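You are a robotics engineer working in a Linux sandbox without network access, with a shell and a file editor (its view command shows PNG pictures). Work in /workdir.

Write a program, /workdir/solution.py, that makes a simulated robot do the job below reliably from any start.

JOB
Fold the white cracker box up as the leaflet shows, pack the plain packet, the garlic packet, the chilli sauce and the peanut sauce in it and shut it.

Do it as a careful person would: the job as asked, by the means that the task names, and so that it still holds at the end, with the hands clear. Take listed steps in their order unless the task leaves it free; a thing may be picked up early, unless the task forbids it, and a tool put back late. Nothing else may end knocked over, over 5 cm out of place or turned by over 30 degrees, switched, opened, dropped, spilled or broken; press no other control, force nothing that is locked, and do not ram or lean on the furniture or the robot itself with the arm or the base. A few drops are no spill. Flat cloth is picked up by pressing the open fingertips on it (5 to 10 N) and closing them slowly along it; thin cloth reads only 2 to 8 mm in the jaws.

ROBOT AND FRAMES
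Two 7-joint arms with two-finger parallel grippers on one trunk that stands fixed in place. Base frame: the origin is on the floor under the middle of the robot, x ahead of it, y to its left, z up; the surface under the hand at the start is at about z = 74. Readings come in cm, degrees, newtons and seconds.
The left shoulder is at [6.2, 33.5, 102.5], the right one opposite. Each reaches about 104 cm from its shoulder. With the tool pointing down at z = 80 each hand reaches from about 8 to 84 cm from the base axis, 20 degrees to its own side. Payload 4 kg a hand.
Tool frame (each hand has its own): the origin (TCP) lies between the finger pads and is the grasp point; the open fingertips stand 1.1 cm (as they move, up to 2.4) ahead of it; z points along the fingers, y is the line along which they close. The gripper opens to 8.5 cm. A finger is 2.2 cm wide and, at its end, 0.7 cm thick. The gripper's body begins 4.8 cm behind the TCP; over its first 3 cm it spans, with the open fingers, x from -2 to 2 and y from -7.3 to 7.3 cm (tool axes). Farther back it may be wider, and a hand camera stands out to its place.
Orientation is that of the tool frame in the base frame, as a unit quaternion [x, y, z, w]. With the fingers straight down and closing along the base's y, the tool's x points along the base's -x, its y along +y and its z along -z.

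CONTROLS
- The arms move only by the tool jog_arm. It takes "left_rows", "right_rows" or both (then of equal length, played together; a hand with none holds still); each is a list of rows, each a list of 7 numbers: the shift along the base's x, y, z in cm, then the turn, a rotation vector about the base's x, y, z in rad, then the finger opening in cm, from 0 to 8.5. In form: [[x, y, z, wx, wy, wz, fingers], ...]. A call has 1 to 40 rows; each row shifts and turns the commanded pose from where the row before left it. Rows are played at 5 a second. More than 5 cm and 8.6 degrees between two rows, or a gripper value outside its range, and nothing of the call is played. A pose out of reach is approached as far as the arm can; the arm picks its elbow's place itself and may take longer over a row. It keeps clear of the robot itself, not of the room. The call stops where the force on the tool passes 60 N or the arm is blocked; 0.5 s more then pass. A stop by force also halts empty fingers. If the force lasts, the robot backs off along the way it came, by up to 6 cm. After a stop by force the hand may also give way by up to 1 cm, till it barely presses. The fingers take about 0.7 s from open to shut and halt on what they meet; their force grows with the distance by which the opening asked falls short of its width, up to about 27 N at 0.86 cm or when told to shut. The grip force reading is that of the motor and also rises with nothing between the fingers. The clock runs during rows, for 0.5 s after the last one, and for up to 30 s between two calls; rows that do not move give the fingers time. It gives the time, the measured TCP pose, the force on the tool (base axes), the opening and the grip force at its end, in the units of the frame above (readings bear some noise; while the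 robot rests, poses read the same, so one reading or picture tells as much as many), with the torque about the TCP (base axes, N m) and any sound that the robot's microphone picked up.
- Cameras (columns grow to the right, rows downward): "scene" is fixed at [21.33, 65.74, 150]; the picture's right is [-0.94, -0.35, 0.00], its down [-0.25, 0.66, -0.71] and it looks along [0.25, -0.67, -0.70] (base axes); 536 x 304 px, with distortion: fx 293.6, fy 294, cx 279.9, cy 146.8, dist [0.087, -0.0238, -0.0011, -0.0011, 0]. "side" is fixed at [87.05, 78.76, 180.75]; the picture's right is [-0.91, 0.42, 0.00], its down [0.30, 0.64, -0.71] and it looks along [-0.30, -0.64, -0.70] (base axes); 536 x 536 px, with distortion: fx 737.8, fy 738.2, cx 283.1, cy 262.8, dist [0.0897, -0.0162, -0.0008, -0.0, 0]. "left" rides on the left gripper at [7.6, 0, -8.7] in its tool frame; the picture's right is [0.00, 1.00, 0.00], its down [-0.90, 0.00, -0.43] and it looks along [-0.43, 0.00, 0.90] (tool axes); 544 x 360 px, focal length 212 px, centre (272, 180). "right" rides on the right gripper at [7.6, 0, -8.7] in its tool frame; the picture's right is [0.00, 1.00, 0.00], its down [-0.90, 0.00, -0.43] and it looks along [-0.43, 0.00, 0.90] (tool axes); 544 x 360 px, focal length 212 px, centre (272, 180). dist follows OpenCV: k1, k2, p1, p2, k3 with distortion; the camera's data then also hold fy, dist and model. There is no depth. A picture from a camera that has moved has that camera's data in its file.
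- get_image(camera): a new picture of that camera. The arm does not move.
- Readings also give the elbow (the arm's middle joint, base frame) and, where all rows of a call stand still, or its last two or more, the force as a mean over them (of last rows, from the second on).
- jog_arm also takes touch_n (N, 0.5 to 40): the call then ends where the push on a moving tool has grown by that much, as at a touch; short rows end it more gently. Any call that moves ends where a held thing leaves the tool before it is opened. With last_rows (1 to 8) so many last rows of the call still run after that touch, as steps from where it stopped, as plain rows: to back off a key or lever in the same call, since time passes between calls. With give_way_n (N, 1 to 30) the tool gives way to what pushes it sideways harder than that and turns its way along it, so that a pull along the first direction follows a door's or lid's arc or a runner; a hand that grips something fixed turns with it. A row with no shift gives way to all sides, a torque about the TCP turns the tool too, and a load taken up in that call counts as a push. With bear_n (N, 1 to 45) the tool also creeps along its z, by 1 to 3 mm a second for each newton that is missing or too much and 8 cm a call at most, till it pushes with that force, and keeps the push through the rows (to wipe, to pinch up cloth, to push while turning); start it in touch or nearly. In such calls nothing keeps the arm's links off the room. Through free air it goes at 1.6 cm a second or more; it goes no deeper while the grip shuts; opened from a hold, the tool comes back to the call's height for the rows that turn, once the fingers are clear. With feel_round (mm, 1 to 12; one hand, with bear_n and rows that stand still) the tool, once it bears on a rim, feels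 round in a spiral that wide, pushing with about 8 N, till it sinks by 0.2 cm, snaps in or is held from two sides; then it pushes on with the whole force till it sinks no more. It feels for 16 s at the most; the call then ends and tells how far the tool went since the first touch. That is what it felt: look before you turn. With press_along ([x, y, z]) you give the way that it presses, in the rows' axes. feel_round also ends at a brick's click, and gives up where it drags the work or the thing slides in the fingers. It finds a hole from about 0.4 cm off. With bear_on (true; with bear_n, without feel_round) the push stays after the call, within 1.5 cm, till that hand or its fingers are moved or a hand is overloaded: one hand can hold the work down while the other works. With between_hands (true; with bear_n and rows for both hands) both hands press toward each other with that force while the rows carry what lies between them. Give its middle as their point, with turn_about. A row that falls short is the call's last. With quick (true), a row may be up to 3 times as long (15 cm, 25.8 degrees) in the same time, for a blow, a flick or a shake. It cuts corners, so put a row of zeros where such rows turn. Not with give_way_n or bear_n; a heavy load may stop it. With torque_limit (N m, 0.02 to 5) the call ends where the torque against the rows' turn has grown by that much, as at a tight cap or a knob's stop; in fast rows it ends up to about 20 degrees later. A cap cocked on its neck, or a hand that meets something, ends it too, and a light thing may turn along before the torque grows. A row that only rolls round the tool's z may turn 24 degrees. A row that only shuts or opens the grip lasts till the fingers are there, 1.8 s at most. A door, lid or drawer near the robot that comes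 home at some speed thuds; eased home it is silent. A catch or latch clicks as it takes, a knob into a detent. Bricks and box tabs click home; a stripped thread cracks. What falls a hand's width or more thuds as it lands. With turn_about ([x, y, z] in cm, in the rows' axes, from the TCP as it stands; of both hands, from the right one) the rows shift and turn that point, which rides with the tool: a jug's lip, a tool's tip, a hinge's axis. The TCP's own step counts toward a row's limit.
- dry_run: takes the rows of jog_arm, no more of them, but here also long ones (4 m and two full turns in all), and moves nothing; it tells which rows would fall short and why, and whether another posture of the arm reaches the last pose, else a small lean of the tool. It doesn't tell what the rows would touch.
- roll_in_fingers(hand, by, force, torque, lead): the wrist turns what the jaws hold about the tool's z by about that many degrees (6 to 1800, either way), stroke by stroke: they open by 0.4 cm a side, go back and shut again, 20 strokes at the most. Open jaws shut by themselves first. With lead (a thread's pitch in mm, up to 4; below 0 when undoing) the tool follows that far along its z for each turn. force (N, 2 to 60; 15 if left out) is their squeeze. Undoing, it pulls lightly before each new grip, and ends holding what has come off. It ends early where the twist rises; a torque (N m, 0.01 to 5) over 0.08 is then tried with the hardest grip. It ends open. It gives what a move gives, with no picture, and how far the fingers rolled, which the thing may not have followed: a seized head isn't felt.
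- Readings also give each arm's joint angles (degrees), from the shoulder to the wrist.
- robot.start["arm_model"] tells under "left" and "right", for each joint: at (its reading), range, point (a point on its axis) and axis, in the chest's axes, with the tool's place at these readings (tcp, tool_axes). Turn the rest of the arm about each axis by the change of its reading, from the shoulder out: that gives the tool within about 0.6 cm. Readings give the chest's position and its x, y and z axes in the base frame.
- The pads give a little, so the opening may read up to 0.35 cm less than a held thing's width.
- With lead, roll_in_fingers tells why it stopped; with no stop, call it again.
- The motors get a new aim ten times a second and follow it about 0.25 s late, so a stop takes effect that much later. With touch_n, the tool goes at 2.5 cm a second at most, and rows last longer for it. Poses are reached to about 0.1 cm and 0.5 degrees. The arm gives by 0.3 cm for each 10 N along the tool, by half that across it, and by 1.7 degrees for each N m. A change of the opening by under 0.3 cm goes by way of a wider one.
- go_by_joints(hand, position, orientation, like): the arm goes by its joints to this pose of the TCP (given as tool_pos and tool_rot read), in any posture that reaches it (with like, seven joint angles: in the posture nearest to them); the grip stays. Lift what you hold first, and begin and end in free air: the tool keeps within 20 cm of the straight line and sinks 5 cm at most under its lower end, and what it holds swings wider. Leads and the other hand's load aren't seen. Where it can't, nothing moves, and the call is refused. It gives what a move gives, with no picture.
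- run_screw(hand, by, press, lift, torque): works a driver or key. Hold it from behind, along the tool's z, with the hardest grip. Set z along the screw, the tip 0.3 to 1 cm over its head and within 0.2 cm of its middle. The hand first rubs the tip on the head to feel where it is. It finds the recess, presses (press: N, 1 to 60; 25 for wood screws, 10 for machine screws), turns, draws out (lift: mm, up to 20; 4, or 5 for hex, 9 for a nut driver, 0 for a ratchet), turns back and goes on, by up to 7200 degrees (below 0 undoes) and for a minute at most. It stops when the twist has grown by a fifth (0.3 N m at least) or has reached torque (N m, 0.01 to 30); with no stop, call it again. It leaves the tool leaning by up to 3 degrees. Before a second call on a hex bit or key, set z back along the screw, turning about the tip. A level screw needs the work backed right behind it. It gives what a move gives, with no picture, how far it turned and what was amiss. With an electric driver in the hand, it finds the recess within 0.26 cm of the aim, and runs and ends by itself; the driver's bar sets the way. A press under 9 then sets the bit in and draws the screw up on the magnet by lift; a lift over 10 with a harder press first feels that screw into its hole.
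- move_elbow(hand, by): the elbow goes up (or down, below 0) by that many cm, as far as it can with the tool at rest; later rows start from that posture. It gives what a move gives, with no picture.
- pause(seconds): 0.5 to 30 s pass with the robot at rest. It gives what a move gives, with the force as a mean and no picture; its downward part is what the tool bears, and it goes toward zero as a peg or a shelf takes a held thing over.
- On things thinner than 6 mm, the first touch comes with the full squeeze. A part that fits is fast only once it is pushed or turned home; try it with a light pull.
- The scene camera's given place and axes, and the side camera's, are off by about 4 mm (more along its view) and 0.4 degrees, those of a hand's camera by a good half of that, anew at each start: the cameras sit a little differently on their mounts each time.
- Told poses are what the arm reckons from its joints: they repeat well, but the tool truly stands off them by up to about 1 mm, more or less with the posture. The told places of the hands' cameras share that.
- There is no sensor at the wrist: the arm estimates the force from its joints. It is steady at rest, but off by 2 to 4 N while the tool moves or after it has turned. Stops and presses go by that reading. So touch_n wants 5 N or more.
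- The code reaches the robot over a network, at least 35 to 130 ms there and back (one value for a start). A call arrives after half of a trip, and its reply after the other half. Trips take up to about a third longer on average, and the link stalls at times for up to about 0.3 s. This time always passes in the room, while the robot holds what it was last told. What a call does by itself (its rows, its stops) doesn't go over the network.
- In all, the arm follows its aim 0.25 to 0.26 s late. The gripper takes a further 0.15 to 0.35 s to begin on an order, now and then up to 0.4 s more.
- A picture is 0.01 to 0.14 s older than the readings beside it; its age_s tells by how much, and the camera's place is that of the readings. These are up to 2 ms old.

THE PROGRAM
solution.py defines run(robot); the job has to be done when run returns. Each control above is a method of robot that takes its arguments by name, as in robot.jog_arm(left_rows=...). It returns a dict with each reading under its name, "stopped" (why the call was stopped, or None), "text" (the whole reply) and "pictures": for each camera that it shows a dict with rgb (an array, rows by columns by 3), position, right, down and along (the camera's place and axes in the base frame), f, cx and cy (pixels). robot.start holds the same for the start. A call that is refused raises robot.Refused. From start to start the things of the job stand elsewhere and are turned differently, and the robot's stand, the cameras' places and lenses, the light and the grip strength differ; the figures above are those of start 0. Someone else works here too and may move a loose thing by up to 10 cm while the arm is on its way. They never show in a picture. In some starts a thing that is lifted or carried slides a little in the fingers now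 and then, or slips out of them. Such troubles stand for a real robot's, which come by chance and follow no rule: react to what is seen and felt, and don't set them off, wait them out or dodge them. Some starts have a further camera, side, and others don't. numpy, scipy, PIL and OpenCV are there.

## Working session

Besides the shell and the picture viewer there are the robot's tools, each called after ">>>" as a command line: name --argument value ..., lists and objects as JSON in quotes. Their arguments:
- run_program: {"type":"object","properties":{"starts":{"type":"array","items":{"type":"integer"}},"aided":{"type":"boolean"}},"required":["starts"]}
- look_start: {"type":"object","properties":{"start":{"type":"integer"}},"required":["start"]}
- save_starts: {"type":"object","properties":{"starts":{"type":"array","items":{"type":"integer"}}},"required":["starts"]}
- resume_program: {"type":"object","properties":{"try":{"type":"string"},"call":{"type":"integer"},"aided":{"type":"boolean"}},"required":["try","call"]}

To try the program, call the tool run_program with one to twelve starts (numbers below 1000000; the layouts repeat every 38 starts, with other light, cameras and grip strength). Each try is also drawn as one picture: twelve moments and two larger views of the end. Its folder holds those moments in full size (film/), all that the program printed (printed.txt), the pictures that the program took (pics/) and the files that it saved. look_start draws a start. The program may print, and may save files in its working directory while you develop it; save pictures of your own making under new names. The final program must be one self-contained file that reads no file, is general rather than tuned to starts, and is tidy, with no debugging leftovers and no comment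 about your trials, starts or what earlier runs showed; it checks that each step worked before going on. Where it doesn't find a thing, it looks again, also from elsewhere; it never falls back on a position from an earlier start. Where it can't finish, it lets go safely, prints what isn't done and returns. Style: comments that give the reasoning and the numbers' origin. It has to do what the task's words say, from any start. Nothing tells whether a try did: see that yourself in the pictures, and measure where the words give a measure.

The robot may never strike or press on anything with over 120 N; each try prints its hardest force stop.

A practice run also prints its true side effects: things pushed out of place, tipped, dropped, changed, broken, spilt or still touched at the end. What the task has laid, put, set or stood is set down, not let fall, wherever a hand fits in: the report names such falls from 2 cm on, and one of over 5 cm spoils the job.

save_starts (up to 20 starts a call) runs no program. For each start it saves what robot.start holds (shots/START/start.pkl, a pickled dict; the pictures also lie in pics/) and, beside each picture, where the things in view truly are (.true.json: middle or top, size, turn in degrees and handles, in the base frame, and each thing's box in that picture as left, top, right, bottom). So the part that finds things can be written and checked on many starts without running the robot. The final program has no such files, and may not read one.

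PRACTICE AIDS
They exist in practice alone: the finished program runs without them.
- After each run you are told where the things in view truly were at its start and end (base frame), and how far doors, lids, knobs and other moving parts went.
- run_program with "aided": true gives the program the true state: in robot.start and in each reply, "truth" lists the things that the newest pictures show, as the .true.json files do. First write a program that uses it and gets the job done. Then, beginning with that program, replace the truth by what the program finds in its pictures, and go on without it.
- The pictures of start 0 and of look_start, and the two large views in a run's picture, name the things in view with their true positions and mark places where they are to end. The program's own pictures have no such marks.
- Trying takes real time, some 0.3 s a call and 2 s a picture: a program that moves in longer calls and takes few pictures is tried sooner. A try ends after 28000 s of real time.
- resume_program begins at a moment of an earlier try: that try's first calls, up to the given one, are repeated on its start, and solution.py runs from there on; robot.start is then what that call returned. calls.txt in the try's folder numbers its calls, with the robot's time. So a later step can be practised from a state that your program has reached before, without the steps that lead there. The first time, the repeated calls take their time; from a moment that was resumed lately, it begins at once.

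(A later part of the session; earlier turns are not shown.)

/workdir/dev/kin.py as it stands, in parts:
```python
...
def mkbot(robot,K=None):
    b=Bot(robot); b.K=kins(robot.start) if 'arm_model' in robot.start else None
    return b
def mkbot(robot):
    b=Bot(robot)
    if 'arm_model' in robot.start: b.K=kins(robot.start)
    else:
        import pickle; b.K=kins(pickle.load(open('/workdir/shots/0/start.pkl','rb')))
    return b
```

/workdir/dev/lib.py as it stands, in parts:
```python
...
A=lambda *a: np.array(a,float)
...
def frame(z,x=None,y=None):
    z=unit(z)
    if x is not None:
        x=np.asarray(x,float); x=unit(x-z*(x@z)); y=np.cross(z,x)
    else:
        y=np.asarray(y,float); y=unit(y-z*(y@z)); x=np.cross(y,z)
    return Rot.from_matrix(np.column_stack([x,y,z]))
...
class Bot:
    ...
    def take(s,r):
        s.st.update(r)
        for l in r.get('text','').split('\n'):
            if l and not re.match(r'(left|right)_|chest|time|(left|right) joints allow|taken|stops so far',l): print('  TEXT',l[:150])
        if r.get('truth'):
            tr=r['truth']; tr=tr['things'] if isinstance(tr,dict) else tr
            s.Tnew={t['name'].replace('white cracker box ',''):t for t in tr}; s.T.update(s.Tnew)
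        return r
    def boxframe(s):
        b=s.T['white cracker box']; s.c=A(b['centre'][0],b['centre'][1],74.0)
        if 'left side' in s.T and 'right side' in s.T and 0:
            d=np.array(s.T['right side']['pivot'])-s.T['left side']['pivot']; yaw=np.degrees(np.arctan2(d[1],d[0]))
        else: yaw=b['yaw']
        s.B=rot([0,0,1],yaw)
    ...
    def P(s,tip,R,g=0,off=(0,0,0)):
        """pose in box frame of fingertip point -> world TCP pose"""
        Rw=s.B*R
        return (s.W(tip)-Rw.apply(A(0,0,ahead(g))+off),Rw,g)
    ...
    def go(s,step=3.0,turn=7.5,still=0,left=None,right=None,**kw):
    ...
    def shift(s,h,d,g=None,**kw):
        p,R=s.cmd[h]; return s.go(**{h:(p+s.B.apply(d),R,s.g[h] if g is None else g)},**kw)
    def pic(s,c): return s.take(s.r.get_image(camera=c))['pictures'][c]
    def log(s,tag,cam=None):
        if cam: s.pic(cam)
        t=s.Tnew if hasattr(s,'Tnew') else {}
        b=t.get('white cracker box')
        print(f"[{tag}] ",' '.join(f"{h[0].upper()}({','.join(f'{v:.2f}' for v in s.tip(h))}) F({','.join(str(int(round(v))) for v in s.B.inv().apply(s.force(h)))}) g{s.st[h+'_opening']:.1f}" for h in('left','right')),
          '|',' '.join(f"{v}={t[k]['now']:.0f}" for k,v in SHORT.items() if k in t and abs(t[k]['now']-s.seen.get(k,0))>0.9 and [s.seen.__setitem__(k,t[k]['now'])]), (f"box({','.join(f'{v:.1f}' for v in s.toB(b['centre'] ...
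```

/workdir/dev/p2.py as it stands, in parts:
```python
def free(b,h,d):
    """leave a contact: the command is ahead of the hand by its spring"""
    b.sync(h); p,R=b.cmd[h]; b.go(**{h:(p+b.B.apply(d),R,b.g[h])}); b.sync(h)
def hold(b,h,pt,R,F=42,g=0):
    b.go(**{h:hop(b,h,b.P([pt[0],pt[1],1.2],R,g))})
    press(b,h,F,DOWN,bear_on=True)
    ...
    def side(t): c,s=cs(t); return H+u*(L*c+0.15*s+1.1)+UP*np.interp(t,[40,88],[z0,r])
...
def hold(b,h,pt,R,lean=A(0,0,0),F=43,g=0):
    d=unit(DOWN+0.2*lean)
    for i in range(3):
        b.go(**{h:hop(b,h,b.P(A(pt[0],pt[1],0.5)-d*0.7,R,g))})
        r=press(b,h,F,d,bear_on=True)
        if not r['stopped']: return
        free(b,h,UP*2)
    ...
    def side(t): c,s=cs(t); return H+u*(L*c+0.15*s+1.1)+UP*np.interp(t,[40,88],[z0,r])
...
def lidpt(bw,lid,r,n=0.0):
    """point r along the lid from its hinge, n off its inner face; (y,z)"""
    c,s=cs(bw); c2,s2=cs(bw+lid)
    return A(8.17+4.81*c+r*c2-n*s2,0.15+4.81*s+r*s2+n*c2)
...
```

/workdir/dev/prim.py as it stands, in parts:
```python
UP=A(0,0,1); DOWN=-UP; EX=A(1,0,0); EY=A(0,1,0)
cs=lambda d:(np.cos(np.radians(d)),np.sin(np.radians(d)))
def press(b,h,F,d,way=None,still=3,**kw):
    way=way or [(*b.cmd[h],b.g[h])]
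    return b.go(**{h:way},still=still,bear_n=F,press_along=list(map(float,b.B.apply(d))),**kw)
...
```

>>> resume_program --try "033_start0" --call 118 --aided true

```text
start 0: the program crashed; ended at 325 s after 27 calls; force stops 1, the hardest at 65 N; side effects: order box roll is still touched; order box lid is still touched; order box flap is still touched; picture: runs/036_start0/film.png
truly, at the start (base frame, cm): white cracker box middle [42.6, 1.0, 74.1], turned 7.0 degrees; plain packet middle [37.1, -39.3, 75.7], turned -35.0 degrees; white cracker box inside top [42.6, 1.2, 74.3], turned 7.0 degrees; garlic packet middle [51.4, -29.9, 75.7], turned 180.0 degrees; chilli sauce middle [38.8, -28.4, 75.7], turned 44.0 degrees; peanut sauce middle [59.7, -17.4, 75.7], turned 169.0 degrees; white cracker box left side middle [30.6, -0.6, 74.1], turned to -0.0 degrees (shut 90.0, open 0.0); white cracker box back wall middle [41.2, 11.5, 74.1], turned to -0.0 degrees (shut 90.0, open 0.0); white cracker box left back ear middle [29.3, 9.9, 74.1], turned to 0.0 degrees (shut 90.0, open 0.0); white cracker box front wall middle [44.0, -9.5, 74.1], turned to -0.0 degrees (shut 90.0, open 0.0); white cracker box left front ear middle [32.0, -11.2, 74.1], turned to -0.0 degrees (shut 90.0, open 0.0); white cracker box wall top middle [44.3, -12.2, 74.1], turned to -0.0 degrees (shut 90.0, open 0.0); white cracker box right side middle [54.6, 2.5, 74.1], turned to 0.0 degrees (shut 90.0, open 0.0); white cracker box lid middle [39.9, 21.4, 74.1], turned to -0.0 degrees (shut 90.0, open 0.0); white cracker box right back ear middle [53.2, 13.0, 74.1], turned to 0.0 degrees (shut 90.0, open 0.0); white cracker box left lid wing middle [28.9,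 20.3, 74.1], turned to 0.0 degrees (shut 90.0, open 0.0)
truly, at the end (base frame, cm): white cracker box middle [49.2, -7.4, 74.1], turned 7.0 degrees; plain packet middle [37.1, -39.3, 75.7], turned -35.0 degrees; garlic packet middle [51.4, -29.9, 75.7], turned 180.0 degrees; chilli sauce middle [38.8, -28.4, 75.7], turned 44.0 degrees; peanut sauce middle [59.7, -17.4, 75.7], turned 169.0 degrees; white cracker box wall top middle [50.1, -15.2, 78.9], turned to 92.4 degrees (shut 90.0, open 0.0); white cracker box lid flap middle [49.9, -14.0, 84.3], turned to 80.0 degrees (shut 90.0, open 0.0); white cracker box lid middle [49.0, -6.1, 82.4], turned to 63.2 degrees (shut 90.0, open 0.0); white cracker box front wall middle [50.1, -15.5, 76.6], turned to 89.4 degrees (shut 90.0, open 0.0); white cracker box inner wall middle [50.0, -14.8, 76.6], turned to 86.8 degrees (shut 90.0, open 0.0); white cracker box right lid wing middle [57.9, -6.1, 80.9], turned to 100.8 degrees (shut 90.0, open 0.0); white cracker box left lid wing middle [40.0, -8.3, 80.9], turned to 90.4 degrees (shut 90.0, open 0.0); white cracker box right side middle [58.7, -6.2, 76.6], turned to 90.5 degrees (shut 90.0, open 0.0); white cracker box back wall middle [48.2, 0.7, 76.6], turned to 90.0 degrees (shut 90.0, open 0.0); white cracker box left side middle [39.6, -8.5, 76.6], turned to 90.5 degrees (shut 90.0, open 0.0); white cracker box left back ear middle [41.3, -0.4, 76.5], turned to 89.7 degrees (shut 90.0, open 0.0)
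truly, parts that move: white cracker box left side turns from 90 (shut) to 0 (open) degrees: -0 at the start, -0 to 90.6 on the way, 90.5 at the end; white cracker box back wall turns from 90 (shut) to 0 (open) degrees: -0 at the start, -0.3 to 90.5 on the way, 90 at the end; white cracker box left back ear turns from 90 (shut) to 0 (open) degrees: 0 at the start, 0 to 89.7 on the way, 89.7 at the end; white cracker box front wall turns from 90 (shut) to 0 (open) degrees: -0 at the start, -0 to 90.5 on the way, 89.4 at the end; white cracker box left front ear turns from 90 (shut) to 0 (open) degrees: -0 at the start, -0 to -0 on the way, -0 at the end; white cracker box wall top turns from 90 (shut) to 0 (open) degrees: -0 at the start, -0 to 92.7 on the way, 92.4 at the end; white cracker box right side turns from 90 (shut) to 0 (open) degrees: 0 at the start, 0 to 90.6 on the way, 90.5 at the end; white cracker box lid turns from 90 (shut) to 0 (open) degrees: -0 at the start, -0.9 to 63.2 on the way, 63.2 at the end
Traceback (most recent call last):
  File "solution.py", line 390, in run
    free(b,'right',UP*7); b.boxframe(); wallhold(b,3); raise_lid(b); b.boxframe(); shut(b)
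                                                                                   ~~~~^^^
  File "solution.py", line 375, in shut
    b.go(left=[over(t) for t in ts]); b.log(f'over {ts[-1]}')
    ~~~~^^^^^^^^^^^^^^^^^^^^^^^^^^^^
  File "solution.py", line 79, in go
    if r['stopped'] and 'touch_n' not in kw: s.log('STOP','side'); raise RuntimeError('stop')
                                                                   ^^^^^^^^^^^^^^^^^^^^^^^^^^
RuntimeError: stop
```

```bash
cd /workdir; ./lg; ./pv side 4
```

```text
runs/036_start0
03:24:48
[start]  L(-0.05,35.21,3.58) F(-1,0,-3) R(-0.46,14.31,0.77) F(-8,-11,42) | LS=91 RS=91 LBE=89 RBE=87 LW=100 RW=101 FL=21 box(0.0,0.0,0.2) y7 t0
[over]  L(0.05,26.82,2.15) F(-2,5,-2) R(-0.43,14.35,0.77) F(-7,-12,42) | IW=88 FL=144 box(0.0,0.0,0.2) y7 t0
[off]  L(-0.02,29.70,7.15) F(-2,0,-5) R(-0.43,14.36,0.77) F(-7,-12,41) | FL=84 box(0.0,0.0,0.2) y7 t0
  !short right 2.3 0.6 
[hold]  L(0.04,29.74,7.09) F(-2,1,-5) R(3.02,-6.95,5.70) F(-4,-1,28) | FW=90 WT=91 box(0.0,0.0,0.2) y7 t0
[pinched]  L(-8.89,20.10,2.15) F(-4,1,-4) g0.3 R(3.13,-6.92,5.71) F(-4,-1,29) | LW=90 box(0.1,-0.0,0.1) y7 t0
[raise 30]  L(-8.99,17.92,7.72) F(-3,9,-4) g0.3 R(3.19,-7.22,5.68) F(-1,-4,28) | BW=17 LID=7 box(0.1,-0.0,0.5) y7 t3
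[raise 75]  L(-8.93,9.42,12.09) F(-5,7,0) g0.3 R(3.27,-6.94,5.70) F(-1,-1,29) | BW=74 LID=-1 box(0.2,-0.0,0.1) y7 t0
[held]  L(-8.92,9.41,12.09) F(-4,6,0) g0.3 R(3.29,-6.96,5.70) F(0,0,28) |  box(0.2,-0.0,0.1) y7 t0
[let go]  L(-8.87,15.07,18.00) F(-2,2,-3) g2.5 R(3.31,-6.93,5.70) F(-1,-2,28) |  box(0.3,-0.0,0.1) y7 t0
[behind]  L(0.06,28.74,2.40) F(-2,1,-3) R(3.02,-6.91,5.66) F(-1,-2,30) |  box(0.0,0.0,0.1) y7 t0
[mid]  L(0.07,17.60,15.67) F(-2,2,-3) R(3.03,-6.93,5.66) F(-1,-1,30) | RBE=88 LID=5 box(0.0,0.0,0.2) y7 t0
[up]  L(0.01,9.36,17.49) F(-3,3,-3) R(3.04,-6.95,5.66) F(-2,-1,29) | BW=84 LID=8 box(0.0,0.0,0.2) y7 t0
[over 32]  L(0.01,3.04,15.22) F(-2,2,-3) R(3.04,-6.92,5.66) F(-1,-2,30) | BW=90 LID=31 box(0.0,0.0,0.2) y7 t0
[over 56]  L(0.02,-0.60,11.78) F(-2,2,-2) R(3.05,-6.91,5.66) F(-1,-1,31) | LID=55 box(0.0,0.0,0.2) y7 t0
[over 64]  L(0.06,-1.42,10.57) F(-4,5,3) R(3.05,-6.91,5.66) F(-1,-1,30) | LID=62 box(0.0,0.0,0.1) y7 t0
[over 68]  L(0.09,-1.51,10.47) F(-7,13,13) R(3.06,-7.02,5.69) F(-1,-2,30) | FW=89 FL=82 box(0.0,0.0,0.1) y7 t0
  !short left 1.7 0.1 
[over 72]  L(0.11,-1.52,10.43) F(-11,20,25) R(3.06,-7.04,5.69) F(0,-3,29) |  box(0.0,0.0,0.1) y7 t0
  TEXT stopped in row 1 (left hand): the force on the tool passed its limit at 65 N (the readings are from after the stop); the commanded pose is now the mea
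[STOP]  L(0.08,-1.62,10.42) F(-4,3,0) R(3.22,-7.34,5.76) F(0,-1,5) | WT=92 IW=87 FL=80 box(0.2,-0.3,0.1) y7 t0
['157_side.png', '172_side.png', '186_side.png']
```

```bash
cd /workdir
tail -12 runs/036_start0/calls.txt; python3 - <<'E'
import cv2,glob
f=sorted(glob.glob('runs/036_start0/pics/*side.png'))[-1]
cv2.imwrite('view/a.png',cv2.resize(cv2.imread(f)[130:400,140:410],None,fx=2.5,fy=2.5))
E
```

```text
134 310.5 s jog_arm
135 311.9 s jog_arm
136 315.3 s jog_arm
137 317.3 s jog_arm
138 318.5 s jog_arm
139 319.9 s jog_arm
140 321.1 s jog_arm
141 322.2 s jog_arm
142 323.0 s jog_arm
143 323.9 s jog_arm
144 324.9 s jog_arm
145 325.0 s get_image
```

View /workdir/view/a.png

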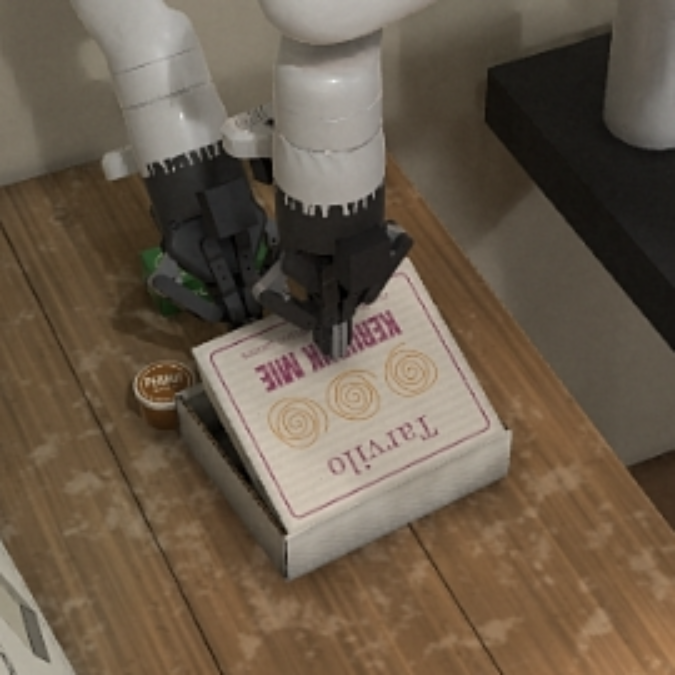

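```bash
cd /workdir; cat >> dev/p2.py <<'E'
def tuck(b,r=5):
    h='left'
    def over(t,r,lean=0):
        y,z=lidpt(90,t,r,-0.15); c,s=cs(lean)
        return b.P([0,y,z],frame([0,-s,-c],x=-EY),0,A(1.1,0,0))
    def guide(y,z,lean=12):
        c,s=cs(lean); return b.P([0,y,z],frame([0,s,-c],x=-EY),0,A(-1.1,0,0))
    free(b,'right',UP*2-EY*2.5); b.log('hold off')
    b.go(left=[over(60,11,7),over(64,10,14),over(66,r,20)],right=[guide(-11,7,28),guide(-11,6.5,20),guide(-11,5.8)]); b.log('ready')
    for y in (-8.5,-7.5,-6.7):
        b.go(right=guide(y,5.8),step=1); b.log(f'push {y}')
    b.pic('side')
    for t in (72,76,80):
        b.go(left=over(t,r,20)); b.log(f'over {t}')
    b.go(right=[guide(-9,6),guide(-16,9)],left=[over(82,r,20),over(84,9,10),over(86,12,0)]); b.log('guide off')
    for t in (88,90,92):
        b.go(left=over(t,12)); b.log(f'over {t}')
    press(b,h,12,DOWN,still=5); b.log('press')
    b.take(b.r.pause(seconds=5)); b.log('held','side')
    free(b,h,UP*3); b.log('free'); b.shift(h,[0,0,12]); b.log('away','side')
E
cat > dev/e06.py <<'E'
def run(robot):
    b=mkbot(robot); b.pic('side'); b.boxframe(); b.log('start')
    tuck(b)
E
./mk prim.py p2.py e06.py
```

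```text
(no output)
```

>>> resume_program --try "036_start0" --call 139 --aided true

```text
start 0: the program ran to its end; ended at 343 s after 20 calls; force stops 0; side effects: order box flap is still touched; picture: runs/037_start0/film.png
truly, at the start (base frame, cm): white cracker box middle [42.6, 1.0, 74.1], turned 7.0 degrees; plain packet middle [37.1, -39.3, 75.7], turned -35.0 degrees; white cracker box inside top [42.6, 1.2, 74.3], turned 7.0 degrees; garlic packet middle [51.4, -29.9, 75.7], turned 180.0 degrees; chilli sauce middle [38.8, -28.4, 75.7], turned 44.0 degrees; peanut sauce middle [59.7, -17.4, 75.7], turned 169.0 degrees; white cracker box left side middle [30.6, -0.6, 74.1], turned to -0.0 degrees (shut 90.0, open 0.0); white cracker box back wall middle [41.2, 11.5, 74.1], turned to -0.0 degrees (shut 90.0, open 0.0); white cracker box left back ear middle [29.3, 9.9, 74.1], turned to 0.0 degrees (shut 90.0, open 0.0); white cracker box front wall middle [44.0, -9.5, 74.1], turned to -0.0 degrees (shut 90.0, open 0.0); white cracker box left front ear middle [32.0, -11.2, 74.1], turned to -0.0 degrees (shut 90.0, open 0.0); white cracker box wall top middle [44.3, -12.2, 74.1], turned to -0.0 degrees (shut 90.0, open 0.0); white cracker box right side middle [54.6, 2.5, 74.1], turned to 0.0 degrees (shut 90.0, open 0.0); white cracker box lid middle [39.9, 21.4, 74.1], turned to -0.0 degrees (shut 90.0, open 0.0); white cracker box right back ear middle [53.2, 13.0, 74.1], turned to 0.0 degrees (shut 90.0, open 0.0); white cracker box left lid wing middle [28.9, 20.3, 74.1], turned to 0.0 degrees (shut 90.0, open 0.0)
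truly, at the end (base frame, cm): white cracker box middle [52.6, -23.2, 75.8], turned 12.0 degrees; plain packet middle [37.1, -39.3, 75.7], turned -35.0 degrees; white cracker box inside top [52.5, -23.0, 75.9], turned 12.0 degrees; garlic packet middle [52.0, -34.2, 75.7], turned -167.0 degrees; chilli sauce middle [38.8, -28.4, 75.7], turned 44.0 degrees; peanut sauce middle [63.8, -31.4, 75.7], turned 147.0 degrees; white cracker box lid flap middle [50.0, -11.6, 92.1], turned to 83.1 degrees (shut 90.0, open 0.0); white cracker box wall top middle [54.0, -29.8, 82.1], turned to 91.5 degrees (shut 90.0, open 0.0); white cracker box inner wall middle [54.0, -29.9, 79.7], turned to 87.6 degrees (shut 90.0, open 0.0); white cracker box front wall middle [54.2, -30.6, 79.9], turned to 89.4 degrees (shut 90.0, open 0.0); white cracker box lid middle [49.8, -10.5, 84.0], turned to 55.7 degrees (shut 90.0, open 0.0); white cracker box left side middle [43.1, -24.8, 78.2], turned to 90.5 degrees (shut 90.0, open 0.0); white cracker box right side middle [61.9, -20.7, 78.2], turned to 90.5 degrees (shut 90.0, open 0.0); white cracker box left lid wing middle [41.2, -14.2, 84.5], turned to 90.4 degrees (shut 90.0, open 0.0); white cracker box left back ear middle [44.1, -16.7, 76.5], turned to 89.4 degrees (shut 90.0, open 0.0); white cracker box right lid wing middle [58.8, -10.3, 84.5], turned to 100.8 degrees (shut 90.0, open 0.0)
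truly, parts that move: white cracker box left side turns from 90 (shut) to 0 (open) degrees: -0 at the start, -0 to 90.6 on the way, 90.5 at the end; white cracker box back wall turns from 90 (shut) to 0 (open) degrees: -0 at the start, -0.3 to 90.5 on the way, 40.1 at the end; white cracker box left back ear turns from 90 (shut) to 0 (open) degrees: 0 at the start, 0 to 92 on the way, 89.4 at the end; white cracker box front wall turns from 90 (shut) to 0 (open) degrees: -0 at the start, -0 to 90.5 on the way, 89.4 at the end; white cracker box left front ear turns from 90 (shut) to 0 (open) degrees: -0 at the start, -0 to -0 on the way, -0 at the end; white cracker box wall top turns from 90 (shut) to 0 (open) degrees: -0 at the start, -0 to 91.5 on the way, 91.5 at the end; white cracker box right side turns from 90 (shut) to 0 (open) degrees: 0 at the start, 0 to 90.6 on the way, 90.5 at the end; white cracker box lid turns from 90 (shut) to 0 (open) degrees: -0 at the start, -0.9 to 90.1 on the way, 55.7 at the end
```

```bash
cd /workdir; ./lg; ./pv side 4
```

```text
runs/037_start0
03:35:57
[start]  L(0.01,3.02,15.19) F(-2,2,-3) R(3.04,-6.93,5.69) F(-1,-2,30) | LS=90 RS=90 LBE=90 FW=90 WT=91 IW=88 BW=90 LID=31 LW=90 RW=101 FL=84 box(0.0,0.0,0.2) y7 t0
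  !short right 1.7 0.9 
[hold off]  L(0.06,3.01,15.16) F(-2,1,-4) R(2.68,-9.49,6.00) F(3,2,0) | RBE=88 FW=89 BW=65 LID=16 box(2.1,-10.0,0.8) y18 t5
[ready]  L(0.02,4.72,6.73) F(-3,0,-4) R(0.05,-12.10,5.56) F(2,0,1) | BW=41 LID=26 box(3.1,-12.3,0.1) y16 t0
[push -8.5]  L(0.03,4.73,6.74) F(-3,0,-4) R(0.04,-9.51,5.58) F(2,-1,0) | RBE=87 box(3.1,-12.3,0.1) y16 t0
[push -7.5]  L(0.03,4.72,6.74) F(-3,0,-4) R(0.02,-8.60,5.57) F(1,1,1) |  box(3.1,-12.3,0.1) y16 t0
[push -6.7]  L(0.03,4.72,6.74) F(-2,1,-3) R(-0.00,-7.73,5.61) F(3,0,0) |  box(3.1,-12.3,0.1) y16 t0
[over 72]  L(0.01,4.42,6.23) F(-2,1,-4) R(-0.01,-7.74,5.60) F(2,0,1) |  box(3.1,-12.3,0.1) y16 t0
[over 76]  L(0.02,4.34,5.94) F(-3,1,-4) R(-0.01,-7.74,5.60) F(3,0,0) | FL=89 box(3.1,-12.3,0.1) y16 t0
[over 80]  L(-0.03,4.26,5.60) F(-2,1,-3) R(-0.01,-7.74,5.60) F(2,0,1) | FL=93 box(3.1,-12.3,0.1) y16 t0
[guide off]  L(0.10,-2.73,6.19) F(-2,2,0) R(0.03,-17.11,8.78) F(2,0,0) | LID=54 FL=85 box(1.8,-15.8,0.1) y14 t0
[over 88]  L(0.14,-2.74,5.86) F(-2,3,2) R(0.04,-17.07,8.74) F(3,1,0) | BW=36 LID=59 box(1.8,-15.8,0.1) y14 t0
[over 90]  L(0.18,-2.69,5.46) F(-1,3,3) R(0.03,-17.06,8.75) F(1,1,0) | BW=30 LID=65 FL=84 box(1.7,-15.9,0.2) y13 t0
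[over 92]  L(0.17,-2.68,5.07) F(-1,4,3) R(0.04,-17.07,8.75) F(1,2,0) | BW=28 LID=71 box(1.6,-16.1,0.6) y13 t3
[press]  L(0.16,-2.73,3.53) F(-1,3,4) R(0.03,-17.06,8.75) F(2,0,0) | BW=18 LID=90 box(1.5,-16.4,1.8) y12 t12
[held]  L(0.14,-2.81,3.43) F(-2,3,4) R(0.03,-17.06,8.75) F(2,0,0) | LBE=92 FL=83 box(1.6,-16.5,1.8) y12 t12
[free]  L(-0.11,-2.70,5.88) F(-2,2,-4) R(0.04,-17.07,8.75) F(1,0,1) | LBE=90 BW=41 LID=62 box(1.5,-16.5,1.8) y13 t11
[away]  L(-0.07,-2.69,17.99) F(-2,1,-3) R(0.04,-17.08,8.74) F(2,2,0) | BW=40 LID=56 box(1.6,-16.4,1.8) y12 t12
['182_side.png', '189_side.png', '199_side.png', '203_side.png']
```

```bash
cd /workdir && ls && cat dev/lib.py dev/kin.py
```

```text
__pycache__
dev
lg
mk
pics
pv
runs
shots
solution.py
start0
tools
view
import re, numpy as np, cv2
from scipy.spatial.transform import Rotation as Rot, Slerp
np.set_printoptions(precision=2, suppress=True, linewidth=200)
_LOG=open('log.txt','w')
_J=open('jog.txt','w')
def print(*a): _LOG.write(' '.join(map(str,a))+'\n'); _LOG.flush()
A=lambda *a: np.array(a,float)
def unit(v): v=np.asarray(v,float); return v/np.linalg.norm(v)
def frame(z,x=None,y=None):
    z=unit(z)
    if x is not None:
        x=np.asarray(x,float); x=unit(x-z*(x@z)); y=np.cross(z,x)
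    else:
        y=np.asarray(y,float); y=unit(y-z*(y@z)); x=np.cross(y,z)
    return Rot.from_matrix(np.column_stack([x,y,z]))
def rot(ax,deg): return Rot.from_rotvec(unit(ax)*np.radians(deg))
def ahead(g):
    return 2.4+5.715*(np.sqrt(1-(g/11.43-0.103)**2)-0.9947)
SHORT={'left side':'LS','right side':'RS','left front ear':'LFE','right front ear':'RFE','left back ear':'LBE','right back ear':'RBE','front wall':'FW','wall top':'WT','inner wall':'IW','back wall':'BW','lid':'LID','left lid wing':'LW','right lid wing':'RW','lid flap':'FL'}
class Bot:
    def __init__(s,robot):
        s.r=robot; s.st=dict(robot.start); s.cmd={}; s.T={}; s.seen={}
        for h in('left','right'): s.sync(h); 
        s.g={h:min(8.5,max(0,s.st[h+'_opening'])) for h in('left','right')}
        for h in s.g:
            if s.g[h]<0.15: s.g[h]=0
        s.take(robot.start)
    def pos(s,h): return np.array(s.st[h+'_tool_pos'],float)
    def ori(s,h): return Rot.from_quat(s.st[h+'_tool_rot'])
    def force(s,h): return np.array(s.st[h+'_wrist_force'],float)
    def sync(s,h): s.cmd[h]=(s.pos(h),s.ori(h))
    def take(s,r):
        s.st.update(r)
        for l in r.get('text','').split('\n'):
            if l and not re.match(r'(left|right)_|chest|time|(left|right) joints allow|taken|stops so far',l): print('  TEXT',l[:150])
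        if r.get('truth'):
            tr=r['truth']; tr=tr['things'] if isinstance(tr,dict) else tr
            s.Tnew={t['name'].replace('white cracker box ',''):t for t in tr}; s.T.update(s.Tnew)
        return r
    def boxframe(s):
        b=s.T['white cracker box']; s.c=A(b['centre'][0],b['centre'][1],74.0)
        if 'left side' in s.T and 'right side' in s.T and 0:
            d=np.array(s.T['right side']['pivot'])-s.T['left side']['pivot']; yaw=np.degrees(np.arctan2(d[1],d[0]))
        else: yaw=b['yaw']
        s.B=rot([0,0,1],yaw)
    def W(s,p): return s.c+s.B.apply(p)
    def toB(s,p): return s.B.inv().apply(np.asarray(p)-s.c)
    def tip(s,h): return s.toB(s.pos(h)+s.ori(h).apply([0,0,ahead(s.st[h+'_opening'])]))
    def P(s,tip,R,g=0,off=(0,0,0)):
        """pose in box frame of fingertip point -> world TCP pose"""
        Rw=s.B*R
        return (s.W(tip)-Rw.apply(A(0,0,ahead(g))+off),Rw,g)
    def rows(s,h,way,step,turn):
        p,R=s.cmd[h]; g=s.g[h]; out=[]
        for (q,Q,f) in way:
            d=q-p; w=(Q*R.inv()).as_rotvec()
            n=max(1,int(np.ceil(max(np.linalg.norm(d)/step,np.degrees(np.linalg.norm(w))/turn)-1e-6)))
            for i in range(n): out.append([*(d/n),*(w/n),float(np.clip(g+(f-g)*(i+1)/n,0,8.5))])
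            p,R,g=q,Q,f
        return out
    def go(s,step=3.0,turn=7.5,still=0,left=None,right=None,**kw):
        ways={h:(w if isinstance(w,list) else [w]) for h,w in(('left',left),('right',right)) if w is not None}
        rows={h:s.rows(h,w,step,turn) for h,w in ways.items()}
        n=max(map(len,rows.values()))+still
        for h in rows: rows[h]+= [[0]*6+[rows[h][-1][6]]]*(n-len(rows[h]))
        for i in range(0,n,40):
            q0={h:s.st[h+'_joint angles'] for h in rows}
            r=s.take(s.r.jog_arm(**{h+'_rows':[list(map(float,x)) for x in v[i:i+40]] for h,v in rows.items()},**kw))
            if not kw and not r['stopped']:
                for h in rows: _J.write(repr((h,list(map(float,q0[h])),[list(map(float,x)) for x in rows[h][i:i+40]],list(map(float,r[h+'_joint angles']))))+'\n'); _J.flush()
            if r['stopped']: break
        for h,w in ways.items():
            s.g[h]=w[-1][2]
            if r['stopped'] or kw: s.sync(h)
            else:
                s.cmd[h]=w[-1][:2]
                e=np.linalg.norm(s.pos(h)-w[-1][0]); a=np.degrees((s.ori(h)*w[-1][1].inv()).magnitude())
                if e>1.2 or a>5: print('  !short',h,round(e,1),round(a,1),r['text'][:0]); s.sync(h)
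        if r['stopped'] and 'touch_n' not in kw: s.log('STOP','side'); raise RuntimeError('stop')
        return r
    def shift(s,h,d,g=None,**kw):
        p,R=s.cmd[h]; return s.go(**{h:(p+s.B.apply(d),R,s.g[h] if g is None else g)},**kw)
    def pic(s,c): return s.take(s.r.get_image(camera=c))['pictures'][c]
    def log(s,tag,cam=None):
        if cam: s.pic(cam)
        t=s.Tnew if hasattr(s,'Tnew') else {}
        b=t.get('white cracker box')
        print(f"[{tag}] ",' '.join(f"{h[0].upper()}({','.join(f'{v:.2f}' for v in s.tip(h))}) F({','.join(str(int(round(v))) for v in s.B.inv().apply(s.force(h)))}) g{s.st[h+'_opening']:.1f}" for h in('left','right')),
          '|',' '.join(f"{v}={t[k]['now']:.0f}" for k,v in SHORT.items() if k in t and abs(t[k]['now']-s.seen.get(k,0))>0.9 and [s.seen.__setitem__(k,t[k]['now'])]), (f"box({','.join(f'{v:.1f}' for v in s.toB(b['centre']))}) y{b['yaw']:.0f} t{b['tilt']}" if b else ''))

class Kin:
    def __init__(s,model,chest):
        s.at=np.radians(model['at']); s.lim=np.radians(model['range'])
        s.pt=np.array(model['point'])+chest; s.ax=np.array([unit(a) for a in model['axis']])
        s.tcp=np.array(model['tcp'])+chest; s.R0=Rot.from_matrix(np.array(model['tool_axes']).T).as_matrix()
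    def fk(s,q):
        R=np.eye(3); t=np.zeros(3); P=[];Ax=[]
        M=Rot.from_rotvec(s.ax*(q-s.at)[:,None]).as_matrix()
        for i in range(7):
            P.append(R@s.pt[i]+t); Ax.append(R@s.ax[i])
            t=t+R@(s.pt[i]-M[i]@s.pt[i]); R=R@M[i]
        return R@s.tcp+t,R@s.R0,np.array(P),np.array(Ax)
    def ik(s,p,R,seed=None,j3=0.0):
        Rm=R.as_matrix()
        if seed is None:
            w=p-31*Rm[:,2]-s.pt[0]
            q=np.radians([np.degrees(np.arctan2(w[1],w[0]))*s.ax[0][2],30,0,80,0,70,0.])
            _,R1,_,Ax=s.fk(q)
            q[6]=np.arctan2(np.cross(R1[:,0],Rm[:,0])@Ax[6],R1[:,0]@Rm[:,0])
        else: q=np.array(seed,float)
        for it in range(60):
            x,R1,P,Ax=s.fk(q)
            e=np.r_[(p-x)/30,Rot.from_matrix(Rm@R1.T).as_rotvec()]
            J=np.vstack([np.cross(Ax,x-P).T/30,Ax.T])
            Ji=J.T@np.linalg.inv(J@J.T+1e-4*np.eye(6))
            b=np.zeros(7); b[2]=j3-q[2]
            dq=Ji@e+(np.eye(7)-Ji@J)@b
            q+=dq*min(1,0.4/max(1e-9,np.abs(dq).max()))
            if np.abs(dq).max()<1e-3: break
        q=(q+np.pi)%(2*np.pi)-np.pi
        return q,np.linalg.norm(e)
def kins(start): return {h:Kin(start['arm_model'][h],np.array(start['chest position'])) for h in('left','right')}
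def _joints(s,h): return np.radians(s.st[h+'_joint angles'])
def _swing(s,h,pose):
    """waypoints to pose, turning the wrist the way its joints allow"""
    K=s.K[h]; q0=_joints(s,h); q1,e=K.ik(pose[0],pose[1]); p0,R0=s.cmd[h]
    if e>0.02 or (np.abs(q1)>np.abs(K.lim).max(1)-0.03).any(): print('  !ik',h,round(e,3),np.degrees(q1).round())
    n=int(np.abs(q1-q0).max()/0.35)+1; out=[]
    for i in range(1,n):
        out.append((p0+(pose[0]-p0)*i/n,Rot.from_matrix(K.fk(q0+(q1-q0)*i/n)[1]),s.g[h]+(pose[2]-s.g[h])*i/n))
    return out+[pose]
def _byj(s,h,pose,j3=0):
    q,e=s.K[h].ik(pose[0],pose[1],j3=np.radians(j3))
    r=s.take(s.r.go_by_joints(hand=h,position=list(map(float,pose[0])),orientation=list(map(float,pose[1].as_quat())),like=list(map(float,np.degrees(q)))))
    s.sync(h); print('byj',h,np.degrees(q).round(),s.st[h+'_joint angles'],r['stopped'])
Bot.swing=_swing; Bot.byj=_byj
def mkbot(robot,K=None):
    b=Bot(robot); b.K=kins(robot.start) if 'arm_model' in robot.start else None
    return b
def mkbot(robot):
    b=Bot(robot)
    if 'arm_model' in robot.start: b.K=kins(robot.start)
    else:
        import pickle; b.K=kins(pickle.load(open('/workdir/shots/0/start.pkl','rb')))
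    return b
```

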